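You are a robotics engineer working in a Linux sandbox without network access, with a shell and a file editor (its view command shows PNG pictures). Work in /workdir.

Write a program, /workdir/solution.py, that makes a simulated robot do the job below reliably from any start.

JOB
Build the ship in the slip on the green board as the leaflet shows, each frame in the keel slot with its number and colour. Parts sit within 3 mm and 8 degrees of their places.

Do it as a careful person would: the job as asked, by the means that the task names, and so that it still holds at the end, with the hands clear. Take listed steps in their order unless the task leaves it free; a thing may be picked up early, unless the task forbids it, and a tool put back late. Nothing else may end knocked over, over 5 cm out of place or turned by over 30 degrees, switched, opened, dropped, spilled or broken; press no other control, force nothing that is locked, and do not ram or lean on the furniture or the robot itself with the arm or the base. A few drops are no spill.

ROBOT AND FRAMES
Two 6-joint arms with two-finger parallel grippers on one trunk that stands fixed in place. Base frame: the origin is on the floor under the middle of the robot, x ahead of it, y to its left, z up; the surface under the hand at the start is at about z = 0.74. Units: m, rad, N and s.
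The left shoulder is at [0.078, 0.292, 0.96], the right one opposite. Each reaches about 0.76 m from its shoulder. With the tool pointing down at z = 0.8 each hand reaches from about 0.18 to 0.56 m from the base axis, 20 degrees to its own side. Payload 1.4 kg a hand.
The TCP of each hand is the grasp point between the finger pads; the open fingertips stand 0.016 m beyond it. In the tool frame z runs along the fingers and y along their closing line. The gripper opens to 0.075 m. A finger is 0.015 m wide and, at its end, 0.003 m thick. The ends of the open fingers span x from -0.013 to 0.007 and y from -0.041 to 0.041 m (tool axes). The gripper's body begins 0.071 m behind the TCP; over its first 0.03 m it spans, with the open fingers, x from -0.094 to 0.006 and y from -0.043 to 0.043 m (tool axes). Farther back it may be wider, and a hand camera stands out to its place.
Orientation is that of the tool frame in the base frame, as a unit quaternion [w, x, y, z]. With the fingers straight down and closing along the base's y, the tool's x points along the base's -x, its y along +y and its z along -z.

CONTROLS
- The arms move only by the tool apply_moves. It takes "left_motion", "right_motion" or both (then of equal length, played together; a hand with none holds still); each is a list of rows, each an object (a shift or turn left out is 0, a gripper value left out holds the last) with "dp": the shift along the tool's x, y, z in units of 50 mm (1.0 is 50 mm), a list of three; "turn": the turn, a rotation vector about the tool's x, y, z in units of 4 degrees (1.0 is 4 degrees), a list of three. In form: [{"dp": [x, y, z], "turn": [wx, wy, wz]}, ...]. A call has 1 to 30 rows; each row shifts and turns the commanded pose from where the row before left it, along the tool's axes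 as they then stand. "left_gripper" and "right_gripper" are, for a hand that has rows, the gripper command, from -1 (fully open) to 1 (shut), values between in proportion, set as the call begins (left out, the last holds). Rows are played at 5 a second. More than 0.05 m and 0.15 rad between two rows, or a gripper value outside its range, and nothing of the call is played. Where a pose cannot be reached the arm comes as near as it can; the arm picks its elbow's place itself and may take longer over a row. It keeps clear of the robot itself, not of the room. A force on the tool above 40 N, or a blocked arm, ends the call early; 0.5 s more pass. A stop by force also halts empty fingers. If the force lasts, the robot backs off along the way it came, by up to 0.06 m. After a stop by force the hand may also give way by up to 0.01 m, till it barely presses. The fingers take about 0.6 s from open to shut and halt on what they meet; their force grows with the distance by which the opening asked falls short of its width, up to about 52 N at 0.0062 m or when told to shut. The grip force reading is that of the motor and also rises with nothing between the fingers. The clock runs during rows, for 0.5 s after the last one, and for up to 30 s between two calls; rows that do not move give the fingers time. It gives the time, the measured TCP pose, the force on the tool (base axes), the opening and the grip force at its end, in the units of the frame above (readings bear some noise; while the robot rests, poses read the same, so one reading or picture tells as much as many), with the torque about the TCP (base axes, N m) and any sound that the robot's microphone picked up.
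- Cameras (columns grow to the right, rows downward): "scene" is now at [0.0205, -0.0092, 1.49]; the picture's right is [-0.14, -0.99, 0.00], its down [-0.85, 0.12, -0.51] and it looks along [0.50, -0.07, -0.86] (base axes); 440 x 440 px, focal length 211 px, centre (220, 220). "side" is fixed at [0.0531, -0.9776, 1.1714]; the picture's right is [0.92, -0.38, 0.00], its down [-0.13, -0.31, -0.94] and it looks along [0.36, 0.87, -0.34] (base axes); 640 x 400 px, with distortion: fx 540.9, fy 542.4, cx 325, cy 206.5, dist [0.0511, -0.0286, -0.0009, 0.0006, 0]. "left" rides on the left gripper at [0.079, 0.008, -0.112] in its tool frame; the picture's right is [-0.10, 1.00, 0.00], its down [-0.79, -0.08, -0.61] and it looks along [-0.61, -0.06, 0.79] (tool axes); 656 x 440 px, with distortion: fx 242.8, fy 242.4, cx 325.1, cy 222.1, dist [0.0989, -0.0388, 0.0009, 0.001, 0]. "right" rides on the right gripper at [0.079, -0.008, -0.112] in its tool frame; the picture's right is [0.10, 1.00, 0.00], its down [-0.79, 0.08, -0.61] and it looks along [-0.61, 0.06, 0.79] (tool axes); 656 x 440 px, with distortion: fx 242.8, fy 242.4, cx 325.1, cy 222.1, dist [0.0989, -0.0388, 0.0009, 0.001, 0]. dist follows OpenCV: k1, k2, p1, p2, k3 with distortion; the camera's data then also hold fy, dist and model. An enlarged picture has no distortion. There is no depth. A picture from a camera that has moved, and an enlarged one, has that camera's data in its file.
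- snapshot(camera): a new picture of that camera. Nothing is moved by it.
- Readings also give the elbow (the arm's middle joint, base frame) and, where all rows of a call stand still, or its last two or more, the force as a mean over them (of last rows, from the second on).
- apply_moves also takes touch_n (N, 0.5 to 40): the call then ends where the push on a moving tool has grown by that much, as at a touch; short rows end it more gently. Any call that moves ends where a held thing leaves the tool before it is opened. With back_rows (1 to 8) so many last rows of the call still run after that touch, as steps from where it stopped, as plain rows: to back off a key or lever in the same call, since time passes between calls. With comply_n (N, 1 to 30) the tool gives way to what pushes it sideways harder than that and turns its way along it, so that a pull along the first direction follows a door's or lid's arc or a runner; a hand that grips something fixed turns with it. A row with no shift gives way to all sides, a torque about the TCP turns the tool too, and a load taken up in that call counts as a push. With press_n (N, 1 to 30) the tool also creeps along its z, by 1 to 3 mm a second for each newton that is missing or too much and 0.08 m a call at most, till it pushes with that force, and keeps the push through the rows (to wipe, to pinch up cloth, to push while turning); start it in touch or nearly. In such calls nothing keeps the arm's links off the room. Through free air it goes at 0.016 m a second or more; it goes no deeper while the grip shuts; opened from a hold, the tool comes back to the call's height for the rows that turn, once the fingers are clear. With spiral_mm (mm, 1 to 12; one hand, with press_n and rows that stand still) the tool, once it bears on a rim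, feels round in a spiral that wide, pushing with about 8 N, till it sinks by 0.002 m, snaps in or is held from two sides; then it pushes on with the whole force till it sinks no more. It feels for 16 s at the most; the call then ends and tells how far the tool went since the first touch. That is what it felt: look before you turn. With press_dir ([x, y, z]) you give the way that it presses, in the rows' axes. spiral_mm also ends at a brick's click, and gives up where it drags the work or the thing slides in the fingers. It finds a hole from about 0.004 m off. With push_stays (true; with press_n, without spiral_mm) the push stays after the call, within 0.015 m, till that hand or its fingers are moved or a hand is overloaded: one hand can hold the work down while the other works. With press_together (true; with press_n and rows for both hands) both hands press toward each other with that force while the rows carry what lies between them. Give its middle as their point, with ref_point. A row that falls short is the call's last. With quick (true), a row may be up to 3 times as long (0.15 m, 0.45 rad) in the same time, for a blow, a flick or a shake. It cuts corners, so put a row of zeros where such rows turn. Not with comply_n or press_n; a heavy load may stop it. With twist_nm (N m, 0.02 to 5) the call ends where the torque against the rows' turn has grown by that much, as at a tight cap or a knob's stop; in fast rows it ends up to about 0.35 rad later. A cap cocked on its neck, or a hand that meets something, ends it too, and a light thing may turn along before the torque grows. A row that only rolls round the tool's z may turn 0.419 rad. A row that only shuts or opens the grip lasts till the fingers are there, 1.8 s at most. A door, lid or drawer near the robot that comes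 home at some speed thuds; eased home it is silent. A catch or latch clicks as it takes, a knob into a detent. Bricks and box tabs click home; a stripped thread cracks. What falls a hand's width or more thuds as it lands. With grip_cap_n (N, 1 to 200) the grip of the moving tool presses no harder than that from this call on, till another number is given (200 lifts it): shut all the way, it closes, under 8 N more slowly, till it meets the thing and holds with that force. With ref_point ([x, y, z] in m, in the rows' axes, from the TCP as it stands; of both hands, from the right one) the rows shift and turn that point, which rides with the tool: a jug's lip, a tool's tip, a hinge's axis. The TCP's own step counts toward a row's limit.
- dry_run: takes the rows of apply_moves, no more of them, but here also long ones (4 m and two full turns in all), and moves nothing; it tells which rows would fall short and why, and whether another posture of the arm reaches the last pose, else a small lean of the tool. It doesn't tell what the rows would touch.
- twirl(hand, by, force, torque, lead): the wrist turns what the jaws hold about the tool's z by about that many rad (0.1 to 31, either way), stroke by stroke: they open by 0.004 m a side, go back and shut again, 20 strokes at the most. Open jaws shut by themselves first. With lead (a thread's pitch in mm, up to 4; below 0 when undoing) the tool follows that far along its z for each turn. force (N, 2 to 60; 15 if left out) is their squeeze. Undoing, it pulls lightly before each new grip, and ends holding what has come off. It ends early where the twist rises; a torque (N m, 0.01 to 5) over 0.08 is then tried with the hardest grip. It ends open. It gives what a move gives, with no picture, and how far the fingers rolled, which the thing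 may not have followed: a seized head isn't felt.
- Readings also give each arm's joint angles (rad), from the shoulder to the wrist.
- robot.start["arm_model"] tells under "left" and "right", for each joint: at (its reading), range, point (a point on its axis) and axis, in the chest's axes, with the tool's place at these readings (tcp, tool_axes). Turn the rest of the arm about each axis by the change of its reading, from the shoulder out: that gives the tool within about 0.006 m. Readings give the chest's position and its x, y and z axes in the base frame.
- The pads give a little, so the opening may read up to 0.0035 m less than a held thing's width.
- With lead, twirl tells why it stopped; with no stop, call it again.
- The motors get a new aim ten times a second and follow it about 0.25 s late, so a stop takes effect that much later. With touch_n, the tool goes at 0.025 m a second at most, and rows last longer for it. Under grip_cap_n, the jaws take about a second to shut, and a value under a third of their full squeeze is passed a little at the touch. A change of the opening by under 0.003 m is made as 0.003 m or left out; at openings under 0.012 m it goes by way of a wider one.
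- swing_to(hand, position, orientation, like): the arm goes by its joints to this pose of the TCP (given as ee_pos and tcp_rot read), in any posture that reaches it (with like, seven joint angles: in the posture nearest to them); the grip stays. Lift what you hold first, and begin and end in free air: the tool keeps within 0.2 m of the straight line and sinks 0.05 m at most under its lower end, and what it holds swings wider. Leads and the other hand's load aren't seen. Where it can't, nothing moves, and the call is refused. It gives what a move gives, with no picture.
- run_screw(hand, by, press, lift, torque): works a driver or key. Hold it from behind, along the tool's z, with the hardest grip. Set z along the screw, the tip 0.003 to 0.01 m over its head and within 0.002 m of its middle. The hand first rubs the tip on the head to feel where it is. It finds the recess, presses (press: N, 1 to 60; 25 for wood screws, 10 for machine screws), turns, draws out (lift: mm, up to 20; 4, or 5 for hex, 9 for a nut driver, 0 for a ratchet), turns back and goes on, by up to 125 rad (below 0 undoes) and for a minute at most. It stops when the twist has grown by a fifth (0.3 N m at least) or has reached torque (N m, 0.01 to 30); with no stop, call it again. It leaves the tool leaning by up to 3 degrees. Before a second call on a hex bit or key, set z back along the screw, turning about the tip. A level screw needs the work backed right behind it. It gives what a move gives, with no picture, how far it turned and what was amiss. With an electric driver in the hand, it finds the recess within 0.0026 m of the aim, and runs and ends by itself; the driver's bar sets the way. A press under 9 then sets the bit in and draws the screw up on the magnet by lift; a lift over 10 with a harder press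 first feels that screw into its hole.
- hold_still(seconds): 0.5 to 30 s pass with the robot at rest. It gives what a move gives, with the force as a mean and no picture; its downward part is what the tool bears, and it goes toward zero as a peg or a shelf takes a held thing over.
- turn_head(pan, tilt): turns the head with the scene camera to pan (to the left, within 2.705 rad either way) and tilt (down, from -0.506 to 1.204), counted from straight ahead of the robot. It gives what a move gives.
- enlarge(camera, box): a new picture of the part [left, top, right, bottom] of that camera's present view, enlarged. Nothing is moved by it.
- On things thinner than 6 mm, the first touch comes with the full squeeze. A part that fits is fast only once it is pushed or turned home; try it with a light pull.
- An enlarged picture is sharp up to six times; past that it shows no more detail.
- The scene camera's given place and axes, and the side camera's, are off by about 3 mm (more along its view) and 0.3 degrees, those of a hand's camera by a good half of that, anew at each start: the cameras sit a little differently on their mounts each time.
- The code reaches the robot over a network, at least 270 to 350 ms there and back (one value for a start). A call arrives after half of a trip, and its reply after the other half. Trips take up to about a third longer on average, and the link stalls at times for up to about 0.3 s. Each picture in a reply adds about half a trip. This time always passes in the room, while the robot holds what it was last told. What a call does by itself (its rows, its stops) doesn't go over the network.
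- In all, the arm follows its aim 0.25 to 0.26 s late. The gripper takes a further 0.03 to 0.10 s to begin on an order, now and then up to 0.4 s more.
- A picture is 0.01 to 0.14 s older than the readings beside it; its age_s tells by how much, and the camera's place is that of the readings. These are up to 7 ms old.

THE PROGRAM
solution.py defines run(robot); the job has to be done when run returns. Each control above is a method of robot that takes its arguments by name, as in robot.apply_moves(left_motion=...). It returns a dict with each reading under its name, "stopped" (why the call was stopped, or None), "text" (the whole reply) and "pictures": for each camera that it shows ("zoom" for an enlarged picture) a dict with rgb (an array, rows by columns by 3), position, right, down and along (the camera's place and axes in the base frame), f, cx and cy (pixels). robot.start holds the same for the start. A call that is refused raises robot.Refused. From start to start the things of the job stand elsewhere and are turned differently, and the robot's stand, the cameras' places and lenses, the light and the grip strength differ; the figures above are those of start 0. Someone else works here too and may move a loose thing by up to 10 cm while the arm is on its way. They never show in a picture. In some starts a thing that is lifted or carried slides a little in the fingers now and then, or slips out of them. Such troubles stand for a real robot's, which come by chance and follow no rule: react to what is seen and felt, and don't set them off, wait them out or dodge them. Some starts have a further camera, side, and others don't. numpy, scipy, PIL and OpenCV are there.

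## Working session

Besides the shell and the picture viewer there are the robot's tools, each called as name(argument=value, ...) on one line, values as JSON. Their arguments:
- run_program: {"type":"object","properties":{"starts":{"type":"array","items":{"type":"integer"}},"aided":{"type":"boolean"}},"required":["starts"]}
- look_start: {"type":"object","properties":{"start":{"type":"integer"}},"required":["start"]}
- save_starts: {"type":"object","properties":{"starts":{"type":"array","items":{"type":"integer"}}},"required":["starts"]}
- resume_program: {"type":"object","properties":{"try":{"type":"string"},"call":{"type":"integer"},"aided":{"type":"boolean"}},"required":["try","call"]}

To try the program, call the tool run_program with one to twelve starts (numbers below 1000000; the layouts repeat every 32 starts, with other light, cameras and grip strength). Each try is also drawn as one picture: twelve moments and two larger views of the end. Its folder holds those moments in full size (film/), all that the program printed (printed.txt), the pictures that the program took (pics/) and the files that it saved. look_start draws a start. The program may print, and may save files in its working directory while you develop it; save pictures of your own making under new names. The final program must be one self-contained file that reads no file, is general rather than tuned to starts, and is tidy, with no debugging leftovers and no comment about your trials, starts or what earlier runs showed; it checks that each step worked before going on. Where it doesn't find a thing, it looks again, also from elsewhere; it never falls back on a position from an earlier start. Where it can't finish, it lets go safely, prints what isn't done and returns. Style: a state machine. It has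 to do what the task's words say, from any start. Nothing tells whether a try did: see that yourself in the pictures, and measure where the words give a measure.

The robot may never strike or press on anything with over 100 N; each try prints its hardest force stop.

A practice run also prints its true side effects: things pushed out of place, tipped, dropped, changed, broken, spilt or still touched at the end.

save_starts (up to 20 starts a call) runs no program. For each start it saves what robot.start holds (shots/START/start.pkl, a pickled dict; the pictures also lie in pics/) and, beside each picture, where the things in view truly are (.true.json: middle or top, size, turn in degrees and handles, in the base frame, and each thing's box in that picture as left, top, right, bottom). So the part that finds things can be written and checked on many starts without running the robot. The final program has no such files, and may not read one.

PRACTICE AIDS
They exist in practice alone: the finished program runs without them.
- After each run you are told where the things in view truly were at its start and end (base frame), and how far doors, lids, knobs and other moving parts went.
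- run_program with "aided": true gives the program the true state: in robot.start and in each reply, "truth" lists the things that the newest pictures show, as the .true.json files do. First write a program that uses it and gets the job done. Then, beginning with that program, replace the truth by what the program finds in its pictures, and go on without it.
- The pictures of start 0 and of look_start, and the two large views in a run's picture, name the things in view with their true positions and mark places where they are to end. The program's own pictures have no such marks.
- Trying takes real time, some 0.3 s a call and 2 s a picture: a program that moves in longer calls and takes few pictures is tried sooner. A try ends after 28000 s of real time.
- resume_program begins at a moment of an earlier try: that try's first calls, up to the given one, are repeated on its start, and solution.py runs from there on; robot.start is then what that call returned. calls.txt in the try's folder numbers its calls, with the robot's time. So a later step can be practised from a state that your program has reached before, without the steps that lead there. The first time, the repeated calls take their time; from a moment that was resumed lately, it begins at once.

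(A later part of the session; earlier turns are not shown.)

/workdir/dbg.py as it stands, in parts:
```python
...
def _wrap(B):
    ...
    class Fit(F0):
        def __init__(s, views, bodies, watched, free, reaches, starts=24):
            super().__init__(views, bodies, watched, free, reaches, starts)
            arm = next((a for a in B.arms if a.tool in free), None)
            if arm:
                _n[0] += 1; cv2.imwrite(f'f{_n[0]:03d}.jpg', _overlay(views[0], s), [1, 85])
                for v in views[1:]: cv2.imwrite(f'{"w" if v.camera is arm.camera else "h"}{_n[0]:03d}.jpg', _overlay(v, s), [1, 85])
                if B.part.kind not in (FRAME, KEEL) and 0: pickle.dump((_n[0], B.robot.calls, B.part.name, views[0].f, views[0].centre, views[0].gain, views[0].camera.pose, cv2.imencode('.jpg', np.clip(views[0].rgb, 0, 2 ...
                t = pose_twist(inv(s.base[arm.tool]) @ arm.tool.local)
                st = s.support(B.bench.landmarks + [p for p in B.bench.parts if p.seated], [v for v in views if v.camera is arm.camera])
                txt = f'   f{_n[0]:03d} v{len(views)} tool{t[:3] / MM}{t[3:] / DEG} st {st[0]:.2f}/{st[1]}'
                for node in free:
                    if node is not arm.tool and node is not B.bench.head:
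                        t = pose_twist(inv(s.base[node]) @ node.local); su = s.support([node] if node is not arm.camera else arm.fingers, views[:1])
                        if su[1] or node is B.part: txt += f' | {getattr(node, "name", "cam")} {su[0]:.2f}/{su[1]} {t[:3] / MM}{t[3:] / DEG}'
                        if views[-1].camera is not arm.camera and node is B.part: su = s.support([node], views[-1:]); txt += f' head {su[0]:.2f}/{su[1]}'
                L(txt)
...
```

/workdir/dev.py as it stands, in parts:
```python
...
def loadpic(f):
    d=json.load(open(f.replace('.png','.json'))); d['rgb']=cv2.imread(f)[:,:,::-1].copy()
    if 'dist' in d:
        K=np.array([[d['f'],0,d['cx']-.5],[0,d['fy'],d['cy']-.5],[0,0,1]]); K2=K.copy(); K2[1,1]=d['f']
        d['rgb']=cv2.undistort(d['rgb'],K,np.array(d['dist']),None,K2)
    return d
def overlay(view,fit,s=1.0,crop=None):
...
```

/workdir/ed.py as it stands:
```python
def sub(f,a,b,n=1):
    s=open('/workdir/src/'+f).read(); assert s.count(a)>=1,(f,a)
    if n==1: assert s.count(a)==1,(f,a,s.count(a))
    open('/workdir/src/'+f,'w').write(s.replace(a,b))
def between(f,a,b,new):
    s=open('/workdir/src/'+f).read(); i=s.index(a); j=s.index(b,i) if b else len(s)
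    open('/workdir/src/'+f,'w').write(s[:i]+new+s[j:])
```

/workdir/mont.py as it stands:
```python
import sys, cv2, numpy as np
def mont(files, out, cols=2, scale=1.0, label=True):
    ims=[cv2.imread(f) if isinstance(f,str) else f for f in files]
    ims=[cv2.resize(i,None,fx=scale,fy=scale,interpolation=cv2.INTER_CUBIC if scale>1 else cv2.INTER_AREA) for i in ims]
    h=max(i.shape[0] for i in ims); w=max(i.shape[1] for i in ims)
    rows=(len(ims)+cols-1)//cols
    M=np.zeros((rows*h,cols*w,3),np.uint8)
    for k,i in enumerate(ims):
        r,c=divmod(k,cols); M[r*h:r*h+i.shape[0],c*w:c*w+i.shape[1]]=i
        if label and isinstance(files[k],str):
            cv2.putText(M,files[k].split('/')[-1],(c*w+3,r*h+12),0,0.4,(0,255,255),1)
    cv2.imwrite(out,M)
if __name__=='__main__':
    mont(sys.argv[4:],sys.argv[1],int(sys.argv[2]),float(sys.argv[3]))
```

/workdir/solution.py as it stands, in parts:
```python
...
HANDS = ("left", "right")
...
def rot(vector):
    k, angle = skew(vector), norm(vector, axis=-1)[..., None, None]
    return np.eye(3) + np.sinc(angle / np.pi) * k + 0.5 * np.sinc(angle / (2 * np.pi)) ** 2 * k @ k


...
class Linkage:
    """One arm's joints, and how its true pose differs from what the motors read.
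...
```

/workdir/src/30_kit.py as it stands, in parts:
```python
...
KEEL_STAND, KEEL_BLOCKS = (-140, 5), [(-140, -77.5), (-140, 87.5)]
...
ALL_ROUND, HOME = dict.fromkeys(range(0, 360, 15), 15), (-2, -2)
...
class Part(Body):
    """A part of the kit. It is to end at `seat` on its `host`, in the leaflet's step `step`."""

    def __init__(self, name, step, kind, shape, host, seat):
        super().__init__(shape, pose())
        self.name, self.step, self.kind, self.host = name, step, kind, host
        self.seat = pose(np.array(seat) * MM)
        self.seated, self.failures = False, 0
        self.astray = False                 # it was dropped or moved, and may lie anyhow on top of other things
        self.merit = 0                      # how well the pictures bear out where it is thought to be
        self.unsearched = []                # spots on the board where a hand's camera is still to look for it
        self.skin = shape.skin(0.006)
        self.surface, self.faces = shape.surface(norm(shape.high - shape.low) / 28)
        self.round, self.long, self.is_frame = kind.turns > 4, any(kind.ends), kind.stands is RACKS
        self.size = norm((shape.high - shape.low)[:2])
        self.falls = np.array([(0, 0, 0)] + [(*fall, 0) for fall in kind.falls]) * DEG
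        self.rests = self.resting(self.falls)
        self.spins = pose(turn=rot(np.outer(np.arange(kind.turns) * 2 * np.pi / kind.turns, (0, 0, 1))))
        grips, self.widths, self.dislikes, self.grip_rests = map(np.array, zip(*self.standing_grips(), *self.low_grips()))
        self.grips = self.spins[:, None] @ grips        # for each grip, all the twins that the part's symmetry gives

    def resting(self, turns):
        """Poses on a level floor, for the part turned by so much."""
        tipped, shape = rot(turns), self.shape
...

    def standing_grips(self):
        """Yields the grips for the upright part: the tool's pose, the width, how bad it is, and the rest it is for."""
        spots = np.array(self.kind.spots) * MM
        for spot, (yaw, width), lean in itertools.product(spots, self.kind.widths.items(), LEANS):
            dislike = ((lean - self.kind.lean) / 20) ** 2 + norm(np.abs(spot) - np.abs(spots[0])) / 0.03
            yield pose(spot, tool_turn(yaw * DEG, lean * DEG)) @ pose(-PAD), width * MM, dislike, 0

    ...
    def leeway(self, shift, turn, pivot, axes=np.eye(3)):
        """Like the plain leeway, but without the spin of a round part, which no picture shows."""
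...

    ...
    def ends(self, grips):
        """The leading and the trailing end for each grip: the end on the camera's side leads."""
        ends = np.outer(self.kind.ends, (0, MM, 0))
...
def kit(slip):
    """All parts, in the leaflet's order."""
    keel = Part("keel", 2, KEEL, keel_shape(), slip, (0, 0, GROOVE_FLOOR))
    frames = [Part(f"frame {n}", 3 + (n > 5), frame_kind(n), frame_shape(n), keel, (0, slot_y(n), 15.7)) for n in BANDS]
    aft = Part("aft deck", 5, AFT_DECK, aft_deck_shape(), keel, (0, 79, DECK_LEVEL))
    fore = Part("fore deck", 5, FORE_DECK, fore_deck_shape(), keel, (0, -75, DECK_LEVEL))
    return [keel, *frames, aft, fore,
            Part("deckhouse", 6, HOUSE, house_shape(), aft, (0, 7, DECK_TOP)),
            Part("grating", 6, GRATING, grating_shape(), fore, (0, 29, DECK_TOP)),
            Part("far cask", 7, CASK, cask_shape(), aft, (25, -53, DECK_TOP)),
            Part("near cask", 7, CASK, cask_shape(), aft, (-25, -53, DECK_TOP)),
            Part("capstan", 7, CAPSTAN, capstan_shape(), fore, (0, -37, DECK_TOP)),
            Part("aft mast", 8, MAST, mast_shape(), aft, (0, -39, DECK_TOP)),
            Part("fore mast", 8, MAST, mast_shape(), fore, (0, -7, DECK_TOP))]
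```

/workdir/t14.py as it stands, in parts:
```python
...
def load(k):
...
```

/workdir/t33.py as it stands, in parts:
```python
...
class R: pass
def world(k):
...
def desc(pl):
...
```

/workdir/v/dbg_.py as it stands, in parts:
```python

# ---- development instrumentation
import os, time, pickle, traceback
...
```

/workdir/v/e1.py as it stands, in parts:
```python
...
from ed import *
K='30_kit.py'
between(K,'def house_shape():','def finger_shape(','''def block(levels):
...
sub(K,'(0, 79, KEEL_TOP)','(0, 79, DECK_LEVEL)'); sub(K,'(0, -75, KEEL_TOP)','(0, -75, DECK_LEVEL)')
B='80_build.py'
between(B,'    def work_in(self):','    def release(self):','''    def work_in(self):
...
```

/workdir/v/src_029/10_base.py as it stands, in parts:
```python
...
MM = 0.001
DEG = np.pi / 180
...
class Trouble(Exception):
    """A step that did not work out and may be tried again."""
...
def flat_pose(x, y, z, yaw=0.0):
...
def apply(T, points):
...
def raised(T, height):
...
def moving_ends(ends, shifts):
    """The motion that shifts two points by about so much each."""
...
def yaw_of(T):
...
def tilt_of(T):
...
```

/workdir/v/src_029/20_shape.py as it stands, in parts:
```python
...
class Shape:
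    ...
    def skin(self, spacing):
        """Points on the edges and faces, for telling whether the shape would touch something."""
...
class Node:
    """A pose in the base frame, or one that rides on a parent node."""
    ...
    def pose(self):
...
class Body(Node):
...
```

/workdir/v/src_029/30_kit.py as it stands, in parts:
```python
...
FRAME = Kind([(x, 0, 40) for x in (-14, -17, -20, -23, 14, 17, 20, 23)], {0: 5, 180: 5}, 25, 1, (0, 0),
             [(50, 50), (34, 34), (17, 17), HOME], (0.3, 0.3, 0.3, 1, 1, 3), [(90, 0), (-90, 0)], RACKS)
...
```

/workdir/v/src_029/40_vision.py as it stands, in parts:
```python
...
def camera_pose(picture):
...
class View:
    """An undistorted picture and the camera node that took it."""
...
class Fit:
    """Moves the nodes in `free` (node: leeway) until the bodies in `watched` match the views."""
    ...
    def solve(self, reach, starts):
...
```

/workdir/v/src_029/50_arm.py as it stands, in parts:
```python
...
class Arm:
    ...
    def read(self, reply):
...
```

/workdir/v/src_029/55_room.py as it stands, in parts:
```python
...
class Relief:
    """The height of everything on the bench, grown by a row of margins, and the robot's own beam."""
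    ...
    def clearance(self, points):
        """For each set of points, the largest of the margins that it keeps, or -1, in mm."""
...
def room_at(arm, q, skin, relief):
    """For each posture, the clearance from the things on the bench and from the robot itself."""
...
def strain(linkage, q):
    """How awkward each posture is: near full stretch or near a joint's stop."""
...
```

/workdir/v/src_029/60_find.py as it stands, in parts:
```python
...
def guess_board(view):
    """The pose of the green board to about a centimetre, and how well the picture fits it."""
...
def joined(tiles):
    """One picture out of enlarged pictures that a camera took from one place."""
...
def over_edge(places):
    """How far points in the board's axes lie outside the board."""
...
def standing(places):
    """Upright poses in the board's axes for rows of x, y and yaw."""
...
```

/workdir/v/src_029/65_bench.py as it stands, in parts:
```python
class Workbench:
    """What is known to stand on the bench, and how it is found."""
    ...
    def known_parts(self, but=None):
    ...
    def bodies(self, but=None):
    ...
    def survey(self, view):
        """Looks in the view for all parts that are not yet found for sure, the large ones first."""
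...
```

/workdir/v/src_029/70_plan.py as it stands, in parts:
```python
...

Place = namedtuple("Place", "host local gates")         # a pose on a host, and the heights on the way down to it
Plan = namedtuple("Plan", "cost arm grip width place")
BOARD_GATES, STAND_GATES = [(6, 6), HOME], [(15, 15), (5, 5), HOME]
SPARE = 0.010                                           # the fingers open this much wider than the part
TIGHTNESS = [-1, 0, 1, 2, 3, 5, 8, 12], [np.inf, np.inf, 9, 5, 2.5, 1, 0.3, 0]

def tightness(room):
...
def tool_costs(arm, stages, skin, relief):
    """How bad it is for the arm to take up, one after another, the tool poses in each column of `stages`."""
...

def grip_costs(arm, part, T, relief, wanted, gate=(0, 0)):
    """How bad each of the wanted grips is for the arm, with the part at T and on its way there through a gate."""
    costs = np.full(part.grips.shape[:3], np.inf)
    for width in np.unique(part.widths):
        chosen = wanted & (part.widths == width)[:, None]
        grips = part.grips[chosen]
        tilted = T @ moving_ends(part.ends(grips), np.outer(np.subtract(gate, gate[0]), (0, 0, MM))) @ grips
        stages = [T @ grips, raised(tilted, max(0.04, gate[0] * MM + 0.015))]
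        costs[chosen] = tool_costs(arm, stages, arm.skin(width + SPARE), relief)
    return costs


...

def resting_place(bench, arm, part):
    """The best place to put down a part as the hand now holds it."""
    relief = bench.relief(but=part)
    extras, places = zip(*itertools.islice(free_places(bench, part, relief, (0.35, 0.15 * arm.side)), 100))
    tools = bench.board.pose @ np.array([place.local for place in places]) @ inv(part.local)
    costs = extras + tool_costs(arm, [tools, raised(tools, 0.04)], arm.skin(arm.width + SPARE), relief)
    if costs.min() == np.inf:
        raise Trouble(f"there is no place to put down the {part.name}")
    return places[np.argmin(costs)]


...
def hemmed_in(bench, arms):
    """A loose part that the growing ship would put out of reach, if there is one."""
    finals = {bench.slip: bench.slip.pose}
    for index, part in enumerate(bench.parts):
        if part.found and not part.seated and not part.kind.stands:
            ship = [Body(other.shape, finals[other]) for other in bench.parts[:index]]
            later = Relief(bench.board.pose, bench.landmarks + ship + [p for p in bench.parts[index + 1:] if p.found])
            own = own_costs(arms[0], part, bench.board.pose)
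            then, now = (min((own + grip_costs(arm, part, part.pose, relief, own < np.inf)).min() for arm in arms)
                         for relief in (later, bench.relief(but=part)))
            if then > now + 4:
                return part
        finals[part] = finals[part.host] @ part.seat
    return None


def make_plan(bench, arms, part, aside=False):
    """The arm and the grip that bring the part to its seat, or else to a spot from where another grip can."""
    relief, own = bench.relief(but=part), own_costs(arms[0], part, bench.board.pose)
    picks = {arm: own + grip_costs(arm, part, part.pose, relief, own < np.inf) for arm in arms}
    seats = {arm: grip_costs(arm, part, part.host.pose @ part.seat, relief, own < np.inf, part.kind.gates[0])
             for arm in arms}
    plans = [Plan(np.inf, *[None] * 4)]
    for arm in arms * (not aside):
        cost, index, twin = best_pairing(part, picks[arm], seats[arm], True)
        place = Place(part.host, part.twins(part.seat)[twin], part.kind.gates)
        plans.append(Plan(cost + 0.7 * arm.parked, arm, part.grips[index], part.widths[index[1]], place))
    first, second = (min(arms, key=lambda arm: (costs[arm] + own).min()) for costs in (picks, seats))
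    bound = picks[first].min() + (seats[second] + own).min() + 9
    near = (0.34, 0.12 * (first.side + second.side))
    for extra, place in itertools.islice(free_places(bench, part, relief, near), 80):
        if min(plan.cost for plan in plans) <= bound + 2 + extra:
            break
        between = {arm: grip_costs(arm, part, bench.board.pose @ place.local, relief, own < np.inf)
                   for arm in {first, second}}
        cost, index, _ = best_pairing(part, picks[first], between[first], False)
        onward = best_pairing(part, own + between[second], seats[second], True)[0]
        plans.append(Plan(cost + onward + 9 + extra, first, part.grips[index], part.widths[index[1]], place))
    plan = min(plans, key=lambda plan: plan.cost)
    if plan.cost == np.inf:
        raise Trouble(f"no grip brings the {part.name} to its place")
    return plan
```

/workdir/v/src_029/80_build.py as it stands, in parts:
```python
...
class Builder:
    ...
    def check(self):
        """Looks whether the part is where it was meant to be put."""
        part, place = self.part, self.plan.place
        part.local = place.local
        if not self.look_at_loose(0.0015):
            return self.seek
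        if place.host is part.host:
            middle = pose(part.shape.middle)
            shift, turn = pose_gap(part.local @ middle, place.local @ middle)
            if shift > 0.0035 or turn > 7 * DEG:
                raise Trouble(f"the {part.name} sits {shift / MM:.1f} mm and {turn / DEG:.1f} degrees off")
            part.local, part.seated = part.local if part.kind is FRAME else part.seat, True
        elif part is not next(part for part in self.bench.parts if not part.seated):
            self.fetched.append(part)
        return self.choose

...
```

```bash
cd /workdir && python3 - <<'E'
from ed import *
import re
sub('30_kit.py','norm(np.abs(spot) - np.abs(spots[0])) / 0.03','norm(spot - spots[0]) / 0.03')
sub('30_kit.py','''on its `host`, in the leaflet's step `step`."""

    def __init__(self, name, step, kind, shape, host, seat):''','''on its `host`."""

    def __init__(self, name, kind, shape, host, seat):''')
sub('30_kit.py','self.name, self.step, self.kind, self.host = name, step, kind, host','self.name, self.kind, self.host = name, kind, host')
s=open('src/30_kit.py').read()
s=re.sub(r'(Part\("[a-z ]+"), \d, ',r'\1, ',s).replace('3 + (n > 5), ','')
open('src/30_kit.py','w').write(s)
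between('70_plan.py','Place = namedtuple','TIGHTNESS =','''Place = namedtuple("Place", "host local gates caught")  # a pose on a host, and the way down to it, as for a Kind
Plan = namedtuple("Plan", "cost arm grip width place")
BOARD_WAY, STAND_WAY = ([(6, 6), HOME], 4), ([(15, 15), (5, 5), HOME], 7)
SPARE = 0.010                                           # the fingers open this much wider than the part
REGRIP = 9                                              # the cost of putting a part down on its way
''')
between('70_plan.py','def grip_costs(','def resting_place(','''def grip_costs(arms, part, T, relief, wanted, gate=(0, 0)):
    """By arm, twin and grip, how bad the wanted grips are with the part at T and on its way there through a gate."""
    costs = np.full((len(arms), *part.grips.shape[:2]), np.inf)
    for width in np.unique(part.widths[wanted]):
        chosen = wanted & (part.widths == width)
        grips = part.grips[:, chosen].reshape(-1, 4, 4)
        tilted = T @ moving_ends(part.ends(grips), np.outer(np.subtract(gate, gate[0]), (0, 0, MM))) @ grips
        stages = [T @ grips, raised(tilted, max(0.04, gate[0] * MM + 0.015))]
        for arm, table in zip(arms, costs):
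            table[:, chosen] = tool_costs(arm, stages, arm.skin(width + SPARE), relief).reshape(len(table), -1)
    return costs


def own_costs(arm, part, board):
    """How bad each grip is in itself, and by the room that the part leaves the hand; low grips need it fallen."""
    costs = np.full(len(part.widths), np.inf)
    for rest in {0, part.rest}:
        T = raised(board, 0.2) @ part.rests[rest]
        relief = Relief(board, [Body(part.shape, T)])
        for width in np.unique(part.widths[part.grip_rests == rest]):
            chosen = (part.grip_rests == rest) & (part.widths == width)
            costs[chosen] = tightness(relief.clearance(apply(T @ part.grips[0, chosen], arm.skin(width + SPARE)))) / 2
    return costs + part.dislikes


def free_places(bench, part, relief, near):
    """Yields places where the part can be put down, with their cost: empty stands, then spots near `near`.

    A fallen part may stay on its side, and a stubby one may be put down aslant, to right itself.
    """
    stands = [(*stand, yaw) for stand in part.kind.stands for yaw in (0, np.pi)[:2 - part.round]]
    stands += [(*block, yaw) for block in KEEL_BLOCKS for yaw in (-np.pi / 2, np.pi / 2)] * part.is_frame
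    for local in standing(np.reshape(stands, (-1, 3)) * (MM, MM, 1)):
        if relief.clearance(apply(raised(bench.board.pose @ local, 0.017), part.skin)) >= 5:
            yield 0, Place(bench.board, local, *STAND_WAY)
    shares = {0: 12 * bool(stands)}                     # shares of the part's fall, with their cost
    if part.rest:
        shares.update({1: 0} if stands else {1: 0, 0.2: 3})
    rests = dict(zip(shares, part.resting(np.outer(list(shares), part.falls[part.rest]))))
    spots = np.array(list(itertools.product(np.arange(-0.19, 0.12, 0.015), np.arange(-0.4, 0.4, 0.015))))
    spots = spots[np.argsort(norm(apply(bench.board.pose, np.c_[spots, np.zeros(len(spots))])[:, :2] - near, axis=1))]
    taken = {}
    for spot, yaw, share in itertools.product(spots, np.array([0, 45, -45, 90, -90, 135, -135, 180]) * DEG, shares):
        local = flat_pose(*spot, 0, yaw) @ rests[share]
        if (part.round and yaw and not share) or over_edge(apply(local, part.shape.corners)).max() > -0.003:
            continue
        if all(norm(spot - other) > 0.04 for other in taken.setdefault((yaw, share), [])):
            if relief.clearance(apply(raised(bench.board.pose @ local, 0.013), part.skin)) >= 12:
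                taken[yaw, share].append(spot)
                yield shares[share], Place(bench.board, local, *BOARD_WAY)


''')
between('70_plan.py','            then, now = (min((own','            if then > now + 4','''            then, now = ((own + grip_costs(arms, part, part.pose, relief, own < np.inf)).min()
                         for relief in (later, bench.relief(but=part)))
''')
between('70_plan.py','def make_plan(',None,'''def make_plan(bench, arms, part, aside=False):
    """The arm, the grip and the place for the first move of the cheapest chain that brings the part to its seat."""
    relief, own = bench.relief(but=part), own_costs(arms[0], part, bench.board.pose)
    wanted, kind = own < np.inf, part.kind
    pick = own + grip_costs(arms, part, part.pose, relief, wanted) + 0.7 * np.array([[[arm.parked]] for arm in arms])
    places, extras = [Place(part.host, part.seat, kind.gates, kind.caught)], [0]
    tables = [grip_costs(arms, part, part.host.pose @ part.seat, relief, wanted, kind.gates[0])]
    best_case = pick.min() + (tables[0] + own).min() + REGRIP + 2
    side = sum(arms[np.argmin(costs.min((1, 2)))].side for costs in (pick, tables[0] + own))
    more = itertools.islice(free_places(bench, part, relief, (0.34, 0.12 * side)), 160)
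    while True:
        least = np.min(tables, 2)
        moves, onward = np.min(least[:, None] + least + own, (2, 3)), np.r_[0, np.full(len(places) - 1, np.inf)]
        for _ in range(3):
            onward[1:] = (np.min(moves + onward, 1) + extras + REGRIP)[1:]
        onward[0] = np.inf if aside else 0
        totals = pick.min(1) + least + onward[:, None, None]
        extra, place = next(more, (np.inf, None))
        if totals.min() <= best_case + extra:
            break
        places.append(place)
        extras.append(extra)
        tables.append(grip_costs(arms, part, bench.board.pose @ place.local, relief, wanted))
    if totals.min() == np.inf:
        raise Trouble(f"no grip brings the {part.name} to its place")
    goal, hand, index = np.unravel_index(np.argmin(totals), totals.shape)
    taken, put = np.argmin(pick[hand, :, index]), np.argmin(tables[goal][hand, :, index])
    place = places[goal]._replace(local=places[goal].local @ part.spins[put - taken])
    return Plan(totals.min(), arms[hand], part.grips[taken, index], part.widths[index], place)

''')
sub('80_build.py','part.local if part.kind is FRAME else','part.local if part.is_frame else')
E
sed -i 's/BOARD_GATES/BOARD_WAY[0]/' t33.py; sed -i 's/B.part.kind not in (FRAME, KEEL) and 0/0/' dbg.py
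(for k in "8 9 2" "0 1 3" "4 5 6 7" "10 11 14"; do python3 t33.py $k > v/p_${k// /_}.txt 2>&1 & done; wait); cat v/p_*_*.txt
```

```text
0 14s 4s keel:R1/7 f1:L2/28 f2:L2/28 f3:L2/28 f4:L2/35 f5:L3/35 f6:L3/42 f7:L8/49 f8:L6/56 f9:R4/49 aft deck:R10/42 fore deck:R2/7 deckhouse:R3/21 grating:R4/7 far cask:R6/21 near cask:L6/28 capstan:R3/-0 aft mast:R2/28 fore mast:R2/21
1 14s 4s keel:R3/28 f1:L2/35 f2:L2/28 f3:L2/28 f4:L2/35 f5:L2/35 f6:L3/42 f7:L3/49 f8:L4/49 f9:L6/56 aft deck:R14/49 fore deck:R2/14 deckhouse:R6/42 grating:R5/-14 far cask:R6/35 near cask:R5/21 capstan:R3/-0 aft mast:R3/35 fore mast:R3/28
3 16s 3s keel:R3/21 f1:L2/35 f2:L2/28 f3:L2/35 f4:L3/35 f5:L3/42 f6:L4/49 f7:L5/56 f8:L14/28>>R4/49 f9:R6/56 aft deck:R17/28>R4/28 fore deck:R2/14 deckhouse:R5/35 grating:R4/-7 far cask:R6/28 near cask:L10/42 capstan:R4/-0 aft mast:R3/35 fore mast:R3/28
10 14s 4s keel:L2/21 f1:L2/28 f2:L2/28 f3:L2/28 f4:L2/28 f5:L2/28 f6:L2/28 f7:L2/28 f8:L2/35 f9:L3/42 aft deck:R8/28 fore deck:R2/14 deckhouse:L9/49 grating:R7/21 far cask:L5/21 near cask:L6/-0 capstan:R7/28 aft mast:R3/35 fore mast:R2/28
11 23s [early near cask R22/42 to [ 0.34 -0.2   0.74] [0. 0. 1.]] 8s keel:R2/21 f1:L2/35 f2:L2/35 f3:L2/35 f4:L2/35 f5:L3/42 f6:L4/49 f7:L5/56 f8:L14/28>>R4/49 f9:L15/28>>R4/49 aft deck:R19/28>R5/21 fore deck:R2/14 deckhouse:R6/35 grating:R4/-7 far cask:R6/28 near cask:R5/14 capstan:R4/-0 aft mast:R3/35 fore mast:R2/28
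14 22s 3s keel:L4/28 f1:L2/35 f2:L2/28 f3:L2/28 f4:L2/28 f5:L2/28 f6:L2/35 f7:L2/35 f8:L3/42 f9:L4/49 aft deck:R19/28>R6/28 fore deck:R4/14 deckhouse:L3/21 grating:R8/-21 far cask:L6/28 near cask:L12/49 capstan:R4/21 aft mast:R4/42 fore mast:R3/35
4 16s 4s keel:R1/7 f1:L2/28 f2:L2/35 f3:R2/28 f4:L3/35 f5:L7/42 f6:R4/49 f7:R4/35 f8:L12/28>>R2/28 f9:R3/42 aft deck:R18/35>R2/7 fore deck:R2/7 deckhouse:R3/21 grating:R4/7 far cask:R5/14 near cask:R4/7 capstan:R3/-0 aft mast:R2/21 fore mast:R2/21
5 15s 4s keel:R1/7 f1:L2/28 f2:L2/35 f3:R2/28 f4:L3/42 f5:L8/42 f6:R4/49 f7:R4/28 f8:L12/28>>R2/28 f9:R3/42 aft deck:R17/35>R2/7 fore deck:R2/7 deckhouse:R3/14 grating:R4/7 far cask:R6/35 near cask:L6/35 capstan:R4/-0 aft mast:R2/21 fore mast:R2/21
6 25s [early near cask R26/21 to [ 0.31 -0.27  0.74] [0. 0. 1.]] 21s keel:R2/14 f1:L2/28 f2:L2/28 f3:L2/28 f4:L2/28 f5:L2/28 f6:L2/35 f7:L4/35 f8:L3/42 f9:L5/56 aft deck:R8/42 fore deck:R2/7 deckhouse:L3/21 grating:R4/7 far cask:L6/35 near cask:R4/14 capstan:R3/-0 aft mast:R3/28 fore mast:R2/21
7 10s [early capstan R18/-21 to [ 0.3  -0.2   0.74] [0. 0. 1.]] 4s keel:R3/7 f1:L4/7 f2:L2/28 f3:L4/7 f4:L2/28 f5:L8/14 f6:L2/28 f7:L15/7>>L3/28 f8:L6/42 f9:R3/28 aft deck:R2/7 fore deck:R2/7 deckhouse:FAIL grating:R7/-28 far cask:R4/7 near cask:L4/14 capstan:R6/-7 aft mast:R1/14 fore mast:R1/7
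8 16s 4s keel:R1/7 f1:L4/21 f2:L2/28 f3:R4/21 f4:L2/35 f5:L15/7>>R4/21 f6:R3/42 f7:R6/28 f8:L13/28>>R3/42 f9:R3/35 aft deck:R2/-0 fore deck:R2/7 deckhouse:R7/-21 grating:R4/7 far cask:R4/7 near cask:L6/28 capstan:R5/14 aft mast:R1/14 fore mast:R1/14
9 15s 4s keel:R1/7 f1:L5/21 f2:L2/35 f3:R3/14 f4:L4/42 f5:L15/7>>R4/21 f6:R2/28 f7:R4/21 f8:R4/49 f9:R2/28 aft deck:R6/-14 fore deck:R2/7 deckhouse:R6/-0 grating:R4/7 far cask:R4/7 near cask:R4/7 capstan:R4/-0 aft mast:R1/14 fore mast:R1/14
2 15s [early far cask R20/35 to [ 0.35 -0.2   0.74] [0. 0. 1.]] 6s keel:R2/21 f1:L2/35 f2:L2/35 f3:L2/35 f4:L2/35 f5:L3/42 f6:L4/49 f7:L5/56 f8:L14/28>>R4/49 f9:R6/56 aft deck:R7/28 fore deck:R3/-0 deckhouse:L6/35 grating:R4/-7 far cask:R6/28 near cask:FAIL capstan:R4/-0 aft mast:R3/35 fore mast:R2/28
```

```bash
cd /workdir && head -4 runs/027_start8/log.txt | cut -c1-200; grep -n "survey\|missing" runs/027_start8/log.txt | head; ls runs/027_start8/pics | head -30 | tr '\n' ' '; cat t14.py; cat > t42.py <<'E'
from t33 import *
W,arms=world(8); p=W.parts[11]; print(p.pose, p.merit)
W,arms=world(2); p=W.parts[15]; print(p.name,p.pose,p.merit,p.rest, W.board.pose)
own=own_costs(arms[0],p,W.board.pose); print(own[p.grip_rests==1].reshape(2,2,9,2)[...,0])
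rel=W.relief(but=p)
for arm in arms:
    T=p.pose@p.grips[0,p.grip_rests==1][:36:2]; q,ok=arm.linkage.solve(T); print(ok*1,strain(arm.linkage,q),*room_at(arm,q,arm.skin(.024),rel),sep='\n')
E
python3 t42.py
```

```text
[0 t=0 real=0 cpu=1] prepare 
[4 t=8 real=8 cpu=1] survey 
   missing ['near cask 1.14']
[14 t=8 real=49 cpu=16] choose 
2:[4 t=8 real=8 cpu=1] survey 
3:   missing ['near cask 1.14']
000_left.json 000_left.png 000_right.json 000_right.png 000_scene.json 000_scene.png 000_side.json 000_side.png 007_zoom.json 007_zoom.png 010_zoom.json 010_zoom.png 011_zoom.json 011_zoom.png 012_zoom.json 012_zoom.png 013_zoom.json 013_zoom.png 014_zoom.json 014_zoom.png 015_zoom.json 015_zoom.png 016_zoom.json 016_zoom.png 019_zoom.json 019_zoom.png 021_zoom.json 021_zoom.png 024_zoom.json 024_zoom.png from dev import *
def truth(k):
    import re
    return {t['name']:t for t in json.load(open(f'shots/{k}/pics/000_scene.true.json'))['things']}
NUM='one two three four five six seven eight nine'.split()
NAMES={'keel':'plywood keel','aft deck':'aft deck','fore deck':'fore deck','deckhouse':'white deckhouse','grating':'cargo grating','capstan':'brass capstan','far cask':'water cask','near cask':'water cask',**{f'frame {i+1}':f'number {n} frame' for i,n in enumerate(NUM)}}
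def load(k):
    L=pickle.load(open(glob.glob(f'runs/01[01]_start{k}/log.pkl')[0],'rb'))
    cam=Node(camera_pose(L['whole'])); whole=View(L['whole'],cam); W=Workbench(None); W.board.local,_=guess_board(whole)
    view=View(joined(L['tiles'][::-1]),cam)
    f=Fit([view],W.bodies(),[W.board,W.slip],{W.board:leeway((.006,.006,0),(0,0,.5*DEG)),cam:leeway((.003,.003,.005),.3*DEG)},[.015,.006,.003],60)
    return view,W,f
if __name__=='__main__':
  for k in map(int,sys.argv[1:]):
    t0=time.time(); view,W,f=load(k); tr=truth(k); out=[]
    off=W.board.pose[:3,3]-(np.array(tr['plywood keel']['centre'])+(.14,.01,0)) if 'plywood keel' in tr else np.zeros(3); off[2]=0
    M={}; f0=W.find
    def ff(p,*a,**k): f0(p,*a,**k); M[p]=p.merit
    W.find=ff; W.survey(view)
    for p in W.parts:
        m=M[p]; t=tr.get(NAMES.get(p.name)); err=norm(apply(p.pose,p.shape.middle)-t['centre']-off)*1000 if t and 'cask' not in p.name else 0
        if m<1.2 or err>3 or tilt_of(p.pose)>.1: out.append(f"{p.name}:{m:.2f}"+(f'({err:.0f}mm)' if err>3 and m else '')+(f' tilt{tilt_of(p.pose)/DEG:.0f}' if tilt_of(p.pose)>.1 else '')+';')
    print(k,f'{f.support([W.board])[0]:.2f} {f.support([W.slip])[0]:.2f} {time.time()-t0:.0f}s',' '.join(out))
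    cv2.imwrite(f'v/s{k}.png',overlay(view,Fit([view],W.bodies(),W.known_parts(),{},[.002])))
[[-1.    0.07 -0.    0.37]
 [-0.07 -1.    0.   -0.48]
 [-0.    0.    1.    0.75]
 [ 0.    0.    0.    1.  ]] 1.5750177408959374
near cask [[-0.4  -0.   -0.92  0.67]
 [ 0.92 -0.   -0.4  -0.09]
 [ 0.   -1.    0.    0.75]
 [ 0.    0.    0.    1.  ]] 1.0279335357519566 1 [[ 1.   -0.    0.    0.52]
 [ 0.    1.    0.   -0.08]
 [ 0.    0.    1.    0.74]
 [ 0.    0.    0.    1.  ]]
[[[6.25 6.25 6.25 6.25 6.25 6.25 6.25 6.25 6.25]
  [6.25 6.25 6.25 6.25 6.25 6.25 6.25 6.25 6.25]]

 [[9.25 9.25 9.25 9.25 9.25 9.25 9.25 9.25 9.25]
  [9.25 9.25 9.25 9.25 9.25 9.25 9.25 9.25 9.25]]]
[0 0 0 0 0 0 0 0 0 0 0 0 0 0 0 0 0 0]
[inf inf inf inf inf inf inf inf inf inf inf inf inf inf inf inf inf inf]
[-1 -1 -1 -1 -1 -1 -1 -1 -1 -1 -1 -1 -1 -1 -1 -1 -1 -1]
[206.91 204.43 198.13 197.56 196.86 194.44 195.13 195.65 195.22 243.01 245.07 226.28 198.16 163.89 164.14 159.11 157.81 158.68]
[0 0 0 0 0 0 0 0 0 0 0 0 0 0 0 0 0 0]
[inf inf inf inf inf inf inf inf inf inf inf inf inf inf inf inf inf inf]
[-1 -1 -1 -1 -1 -1 -1 -1 -1 -1 -1 -1 -1 -1 -1 -1 -1 -1]
[196.39 196.38 196.31 196.21 169.43  93.1   80.01  74.84  72.4  177.65 174.35 160.47 163.71 148.25 151.34 153.56 155.81 157.91]
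```

```bash
cd /workdir && cat > t43.py <<'E'
from dev import *
def replay(run,whole,tiles,W=None):
    L=lambda n:loadpic(f'runs/{run}/pics/{n:03d}_zoom.png')
    w=L(whole); cam=Node(camera_pose(w)); W=W or Workbench(None); W.board.local,_=guess_board(View(w,cam))
    view=View(joined([L(n) for n in tiles]),cam)
    f=Fit([view],W.bodies(),[W.board,W.slip],{W.board:leeway((.006,.006,0),(0,0,.5*DEG)),cam:leeway((.003,.003,.005),.3*DEG)},[.015,.006,.003],60)
    W.head=cam
    return W,view
if __name__=='__main__':
    W,view=replay('027_start8',10,range(11,17)); W.survey(view)
    for p in W.parts[10:]: print(p.name,round(p.merit,2),apply(p.pose,p.shape.middle)/MM,round(yaw_of(p.pose)/DEG),round(tilt_of(p.pose)/DEG))
    cv2.imwrite('v/o.png',overlay(view,Fit([view],W.bodies(),W.known_parts(),{},[.002]),1.2))
E
python3 t43.py
```

```text
aft deck 1.45 [ 498.18 -525.08  754.75] -15 0
fore deck 1.59 [ 367.55 -478.35  754.95] -176 0
deckhouse 1.29 [ 221.54 -300.21  759.2 ] 120 1
grating 1.81 [ 245.27 -444.    755.49] 59 0
far cask 1.48 [ 494.27 -206.83  754.99] 10 0
near cask 1.15 [560.72 124.29 750.51] 113 0
capstan 1.5 [ 237.92 -579.23  751.02] 7 0
aft mast 2.25 [ 439.96 -328.31  815.5 ] 0 0
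fore mast 1.95 [ 509.92 -327.96  815.5 ] 0 0
```

View /workdir/v/o.png

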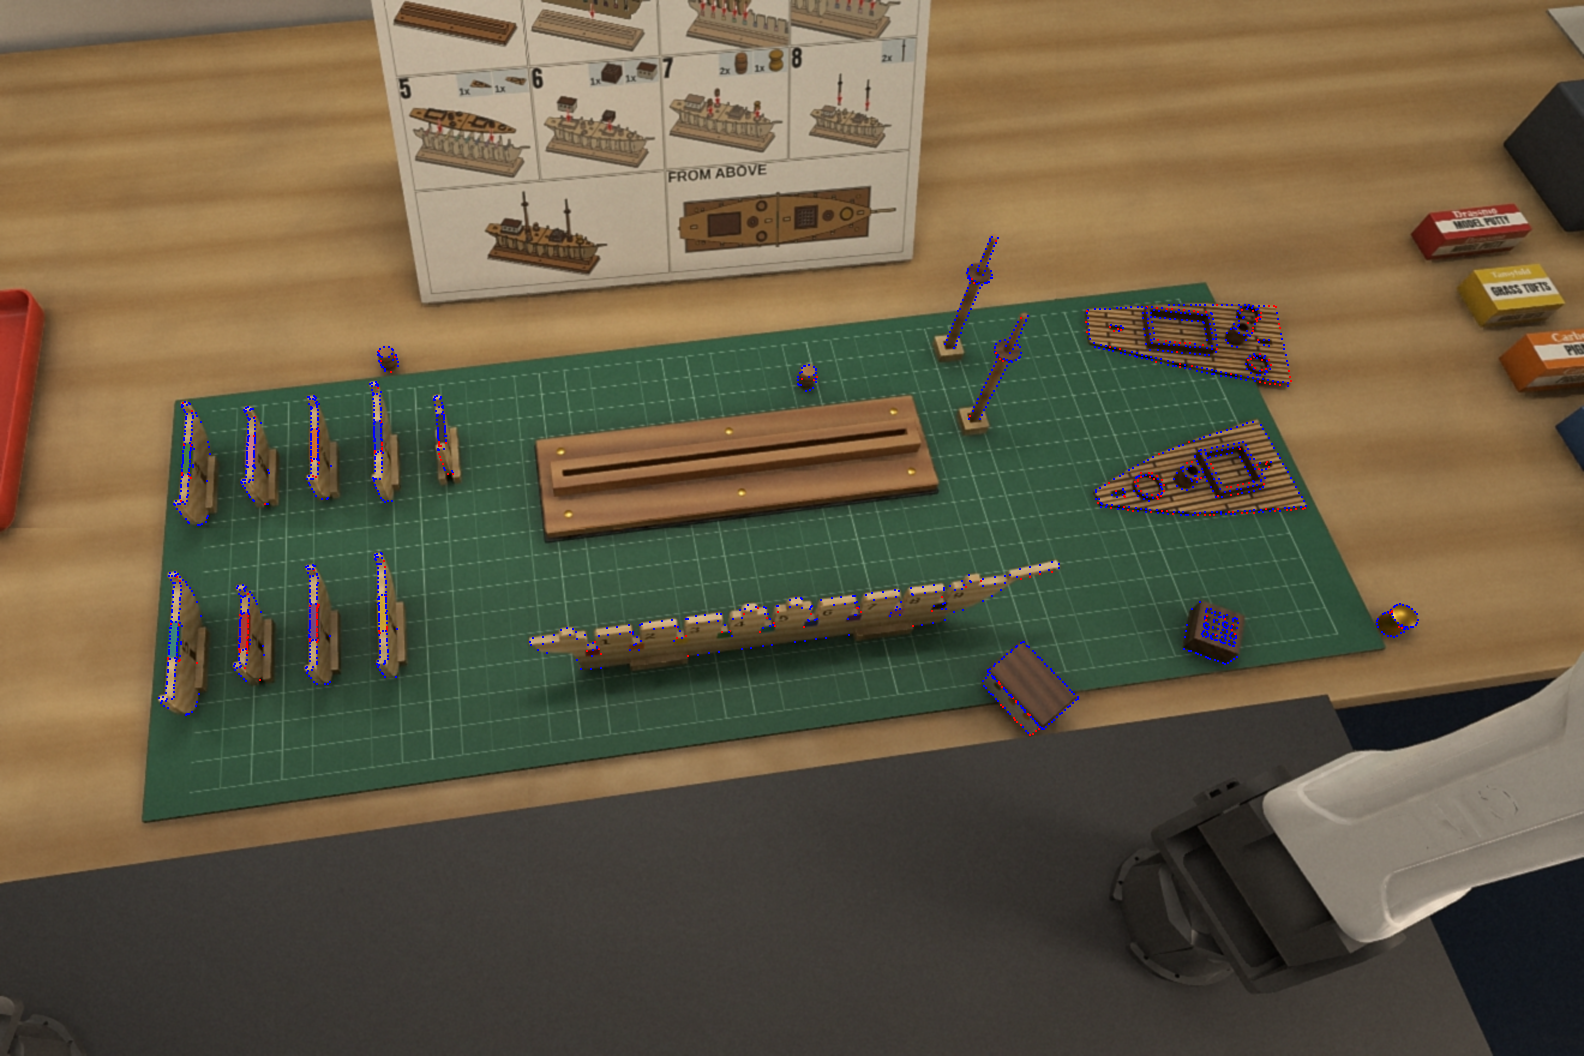

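```bash
cd /workdir && cat > t44.py <<'E'
from t33 import *
import importlib.util
sp=importlib.util.spec_from_file_location('old','runs/027_start8/solution.py'); 
src=open('runs/027_start8/solution.py').read().split('# ---- development')[0]; O={}; exec(src,O)
B,P=pickle.load(open('v/surv8.pkl','rb')); r=R(); r.start=pickle.load(open('shots/8/start.pkl','rb'))
for G in (O,globals()):
  for t in range(5):
    W=G['Workbench'](None); W.board.local=B; arms=[G['Arm'](r,h) for h in HANDS]; rng=np.random.default_rng(t)
    for a in arms: a.linkage.error=a.linkage.error+Linkage.DOUBT*rng.normal(size=18)*np.r_[np.ones(6),0,0,0,np.ones(9)]*(t>0)
    for p in W.parts: T,p.merit=P[p.name]; p.put(T,W.board)
    for p in W.parts[:11]: p.local,p.parent,p.seated=p.seat,p.host,True
    k=W.parts[0]; k.local=k.seat@pose((.0005,-.0014,0),rot((0,2.4*DEG,0)))
    try: print(t,desc(G['make_plan'](W,arms,W.parts[11])))
    except Exception as e: print(t,e)
print(arms[1].linkage.low,arms[1].linkage.high)
E
python3 t44.py; grep -n "f40[0-9]" runs/027_start8/log.txt | cut -c1-250; python3 - <<'E'
import pickle
f=open('/workdir/runs/027_start8/moves.pkl','rb'); L=[]
while True:
    try: L.append(pickle.load(f))
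    except EOFError: break
th=L[-3][3]['truth'] if 'truth' in L[-3][3] else None
print([ (t['name'],t['centre'],t['yaw']) for t in (th['things'] if isinstance(th,dict) else th)][-7:] if th else L[-3][3].keys())
E
```

```text
0 R3/7
1 R3/7
2 R3/7
3 R3/7
4 R3/7
0 R3/7
1 R3/7
2 R3/7
3 R3/7
4 R3/7
[-2.58 -1.54  0.4  -1.54  0.03 -2.06] [3.02 2.06 3.05 1.54 3.11 2.06]
868:   f400 v3 tool[1.2 2.1 0.6][0.4 0.3 0.3] st 0.73/1350 | keel 0.17/12 [ 0.7 -1.4 -0.2][0.  2.  0.1] | aft deck 0.72/304 [-0. -0.  0.][-0.  -0.2  0. ] head 0.50/215
869:   f401 v2 tool[-0.  0. -0.][ 0.  0. -0.] st 0.73/591 | keel 0.18/9 [ 0.4 -1.4 -0.2][0.  2.3 0.1] | aft deck 0.72/304 [ 0. -0. -0.][-0.  -0.2 -0. ] head 0.50/213
871:   f402 v2 tool[-1.7  0.9  0.2][-0.2  0.1 -0.2] st 0.71/614 | keel 0.19/14 [ 0.4 -1.3 -0.1][0.  2.2 0. ] | aft deck 0.70/311 [-0. -0.  0.][-0.  0.  0.] head 0.45/211
872:      gate 12.5 f402 [-1.3  0.9 11.4][-1.4  0.6 19.9] r[4.  0.2 0. ] aim [-0.9 -0.5 -0.9 -0.5] d [-0.2  0.2  0.7] F [ 0.8  0.6 -0.5] w 13.9
873:   f403 v2 tool[ 0.  -0.2 -0.3][ 0.1  0.1 -0. ] st 0.73/559 | keel 0.29/10 [ 0.4 -1.4 -0.1][0.  2.2 0. ] | aft deck 0.70/312 [-0. -0.  0.][-0. -0. -0.] head 0.47/209
874:      gate 12.5 f403 [-1.8 -0.7 10. ][-1.8 -1.  18.3] r[ 4.   0.2 -0. ] aim [-0.9 -0.5 -0.9 -0.5] d [0.8 0.1 1.9] F [-0.4  0.4  0.1] w 13.9
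876:      gate 12.5 f403 [-1.8 -0.7 10. ][-1.8 -1.  18.3] r[ 4.   0.2 -0. ] aim [-0.9 -0.5 -0.9 -0.5] d [0.8 0.1 1.9] F [-0.4  0.4  0.1] w 13.9
877:   f404 v2 tool[-0.2 -0.1  0.2][-0.  -0.1 -0. ] st 0.71/583 | keel 0.38/21 [ 0.4 -1.3  0. ][0.  2.9 0.1] | aft deck 0.74/312 [ 0.   0.  -0.1][-0.  -0.1  0. ] head 0.50/207
878:      gate 3.5 f404 [-0.1  0.6  3.8][-0.4  0.2 13.1] r[ 4.4 -0.9  0.1] aim [-0.9 -0.5 -0.9 -0.5] d [-1.3 -0.8 -0.6] F [0.  0.8 0.8] w 13.9
879:   f405 v2 tool[ 1.5 -0.9 -0.1][-0.  -0.3  0.3] st 0.70/594 | keel 0.30/24 [ 0.5 -1.3 -0.1][0.  3.7 0. ] | aft deck 0.73/308 [-0.   0.1  0.3][ 0.5 -0.   0.1] head 0.48/211
880:      gate 1.5 f405 [-0.2  0.5  3.3][-0.3  0.3  9.4] r[ 2.9 -0.9  0.1] aim [-0.9 -0.5 -0.9 -0.5] d [-0.9 -1.6 -2.5] F [-1.3 -1.4  1. ] w 13.9
881:   f406 v2 tool[ 0.5 -0.1 -0.1][ 0.2 -0.   0. ] st 0.73/589 | keel 0.29/23 [ 0.5 -1.3 -0.2][0.  3.8 0. ] | aft deck 0.72/305 [-0.1  0.2  0.6][ 0.9 -0.   0.1] head 0.47/209
882:      gate 1.5 f406 [-0.5  0.5  4.2][-0.4  0.4  9.5] r[ 2.5 -0.4 -0. ] aim [-0.9 -0.5 -0.9 -0.5] d [-2.2 -1.8 -3.3] F [1.8 0.2 2.3] w 13.9
883:   f407 v2 tool[-0.7 -0.5  0.4][ 0.  -0.1 -0. ] st 0.71/602 | keel 0.25/26 [ 0.4 -1.4 -0.1][0.  4.1 0. ] | aft deck 0.74/296 [-0.   0.3  0.7][ 1.  -0.1  0.1] head 0.48/193
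884:      gate 1.5 f407 [-0.1  0.4  0.9][-0.6  0.4  3.5] r[ 1.2 -0.4  0.2] aim [-0.7 -0.7 -0.7 -0.6] d [-0.2  0.  -0. ] F [-1.3 -0.8 -0.5] w 13.9
885:   f408 v2 tool[-0.4  0.3 -0.1][ 0.   0.1 -0.1] st 0.71/599 | keel 0.09/30 [ 0.5 -1.4 -0.3][ 0.   4.7 -0. ] | aft deck 0.71/295 [-0.1  0.3  0.6][ 1.  -0.   0.1] head 0.45/196
886:      gate -2 f408 [-0.6  0.3  0.6][-0.9  0.3  1.8] r[ 0.6 -0.9  0.2] aim [-0.7 -0.7 -0.7 -0.6] d [-1.7 -0.7 -2.5] F [-1.2  0.2  1.9] w 13.9
889:   f409 v1 tool[-0.9  1.3  0.8][-0.   0.2 -0.1] st 0.70/598 | keel 0.10/27 [ 0.5 -1.4 -0.1][0.  2.4 0. ] | aft deck 0.70/336 [-0.8  0.4  0.2][ 0.  -2.4  0.1]
[('number nine frame', [0.424, -0.256, 0.803], -90.0), ('aft deck', [0.423, -0.057, 0.831], -90.0), ('fore deck', [0.362, -0.477, 0.755], 94.0), ('white deckhouse', [0.217, -0.298, 0.759], -151.0), ('cargo grating', [0.24, -0.442, 0.755], 149.0), ('brass capstan', [0.232, -0.577, 0.751], 91.0), ('water cask', [0.558, 0.125, 0.75], 121.0)]
```

```bash
cd /workdir && grep -n "check frame" -A2 runs/027_start8/log.txt | grep -v "^--" | grep -v check | cut -c1-230 | tail -24; grep -n "seek\|comb" runs/027_start8/log.txt | head; sed -n '/^def make_plan/,/^    return plan/p' runs/027_start8/solution.py | head -12
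```

```text
113-   f050 v1 tool[0.  0.4 0.3][-0.   0.1 -0.1] st 0.71/621 | keel 0.79/273 [0.1 0.1 0.2][ 0.   0.1 -0. ] | frame 2 0.63/87 [-0.3  0.6  0.3][ 0.7 -0.3  0.1]
114-   TRUTH number two frame [0.42, -0.045, 0.803] [0.775, 0.831] -90.0 0 mine [424.6 -45.9 803.2]
143-   f064 v1 tool[0.7 0.3 1. ][0.  0.1 0.2] st 0.66/795 | keel 0.75/253 [0.1 0.1 0.1][-0.   0.2  0. ] | frame 3 0.67/111 [-0.5  0.2  0.5][-0.  -0.3 -0.2]
144-   TRUTH number three frame [0.42, -0.075, 0.803] [0.775, 0.831] -90.0 0 mine [424.5 -75.9 803.3]
213-   f097 v1 tool[0.4 0.6 0.3][0.1 0.2 0.1] st 0.60/614 | keel 0.72/262 [-0.  -0.1  0.1][0.  0.4 0. ] | frame 4 0.75/94 [-1.1  0.3  0.7][-0.  -0.4 -0.2]
214-   TRUTH number four frame [0.42, -0.105, 0.803] [0.775, 0.831] -90.0 0 mine [ 424.1 -106.   803.5]
237-   f107 v1 tool[-0.4  0.1  0.6][ 0.  -0.  -0.1] st 0.85/492 | frame 5 0.84/100 [-0.3 -0.1  0. ][-0.5  0.1 -0.1]
238-   TRUTH number five frame [0.32, 0.127, 0.773] [0.745, 0.801] -90.0 0 mine [323.8 125.5 773. ]
466-   f216 v1 tool[-0.1  0.7 -0.1][-0.4 -0.   0.2] st 0.66/637 | frame 5 0.72/90 [ 1.7 -0.3  0.1][ 0.8  0.1 -0.4]
467-   TRUTH number five frame [0.281, -0.21, 0.773] [0.745, 0.801] 0.0 0 mine [ 286.1 -212.5  773.1]
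494-   f228 v1 tool[ 0.5 -0.5 -0.5][ 0.2 -0.1  0.3] st 0.65/680 | keel 0.67/243 [0.1 0.  0.2][-0.   0.5  0. ] | frame 5 0.69/93 [-0.3  0.4  0.4][-0.2 -0.6  0.1]
495-   TRUTH number five frame [0.422, -0.136, 0.803] [0.775, 0.831] -90.0 0 mine [ 425.  -135.7  803.3]
695-   f323 v1 tool[-0.5 -0.5 -0.8][ 0.1  0.1 -0. ] st 0.72/664 | frame 6 0.57/78 [ 3.3 -0.1  0.1][-0.1  0.1 -0.2]
696-   TRUTH number six frame [0.281, -0.208, 0.773] [0.745, 0.801] 0.0 0 mine [ 285.5 -210.9  773.1]
721-   f334 v1 tool[ 1.3  0.2 -0.2][ 0.2 -0.   0. ] st 0.66/674 | keel 0.65/242 [ 0.1 -0.   0.2][-0.   0.1  0. ] | frame 6 0.71/94 [-0.1  0.5  0.5][-0.1 -0.9  0.2]
722-   TRUTH number six frame [0.423, -0.166, 0.803] [0.775, 0.831] -89.0 0 mine [ 425.  -165.7  803.4]
771-   f358 v1 tool[ 1.3 -0.8 -0.2][ 0.1 -0.   0. ] st 0.64/807 | keel 0.59/266 [ 0.3 -0.3  0.3][-0.  -0.1  0. ] | frame 7 0.66/106 [-0.1  0.4  0.6][-0.4 -0.9  0.1]
772-   TRUTH number seven frame [0.424, -0.196, 0.803] [0.775, 0.831] -90.0 0 mine [ 425.2 -195.9  803.7]
797-   f369 v1 tool[ 0.1 -0.   0.1][-0.  -0.  -0.2] st 0.87/457 | frame 8 0.62/94 [-1.7  0.4 -0. ][ 0.6 -0.5 -0.2]
798-   TRUTH number eight frame [0.459, 0.127, 0.773] [0.745, 0.801] -90.0 0 mine [462.1 126.  773. ]
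827-   f382 v1 tool[ 0.8  0.5 -1.2][ 0.3  0.2 -0.1] st 0.62/566 | keel 0.64/232 [ 0.2 -0.5  0.1][-0.   0.6  0. ] | frame 8 0.79/60 [0.4 1.1 0.1][ 0.8 -0.6  0.2]
828-   TRUTH number eight frame [0.424, -0.226, 0.803] [0.775, 0.831] -90.0 0 mine [ 426.4 -226.   802.9]
857-   f395 v1 tool[ 0.8  0.1 -1.4][ 0.1 -0.2 -0. ] st 0.60/651 | keel 0.60/220 [ 0.2 -0.4  0.1][-0.1  0.1  0.1] | frame 9 0.63/70 [0.1 0.5 0.4][ 0.5 -0.4  0.2]
858-   TRUTH number nine frame [0.424, -0.256, 0.803] [0.775, 0.831] -90.0 0 mine [ 426.  -256.4  803.3]
def make_plan(bench, arms, part, aside=False):
    """The arm and the grip that bring the part to its seat, or else to a spot from where another grip can."""
    relief, own = bench.relief(but=part), own_costs(arms[0], part, bench.board.pose)
    picks = {arm: own + grip_costs(arm, part, part.pose, relief, own < np.inf) for arm in arms}
    seats = {arm: grip_costs(arm, part, part.host.pose @ part.seat, relief, own < np.inf, part.kind.gates[0])
             for arm in arms}
    plans = [Plan(np.inf, *[None] * 4)]
    for arm in arms * (not aside):
        cost, index, twin = best_pairing(part, picks[arm], seats[arm], True)
        place = Place(part.host, part.twins(part.seat)[twin], part.kind.gates)
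        plans.append(Plan(cost + 0.7 * arm.parked, arm, part.grips[index], part.widths[index[1]], place))
    first, second = (min(arms, key=lambda arm: (costs[arm] + own).min()) for costs in (picks, seats))
```

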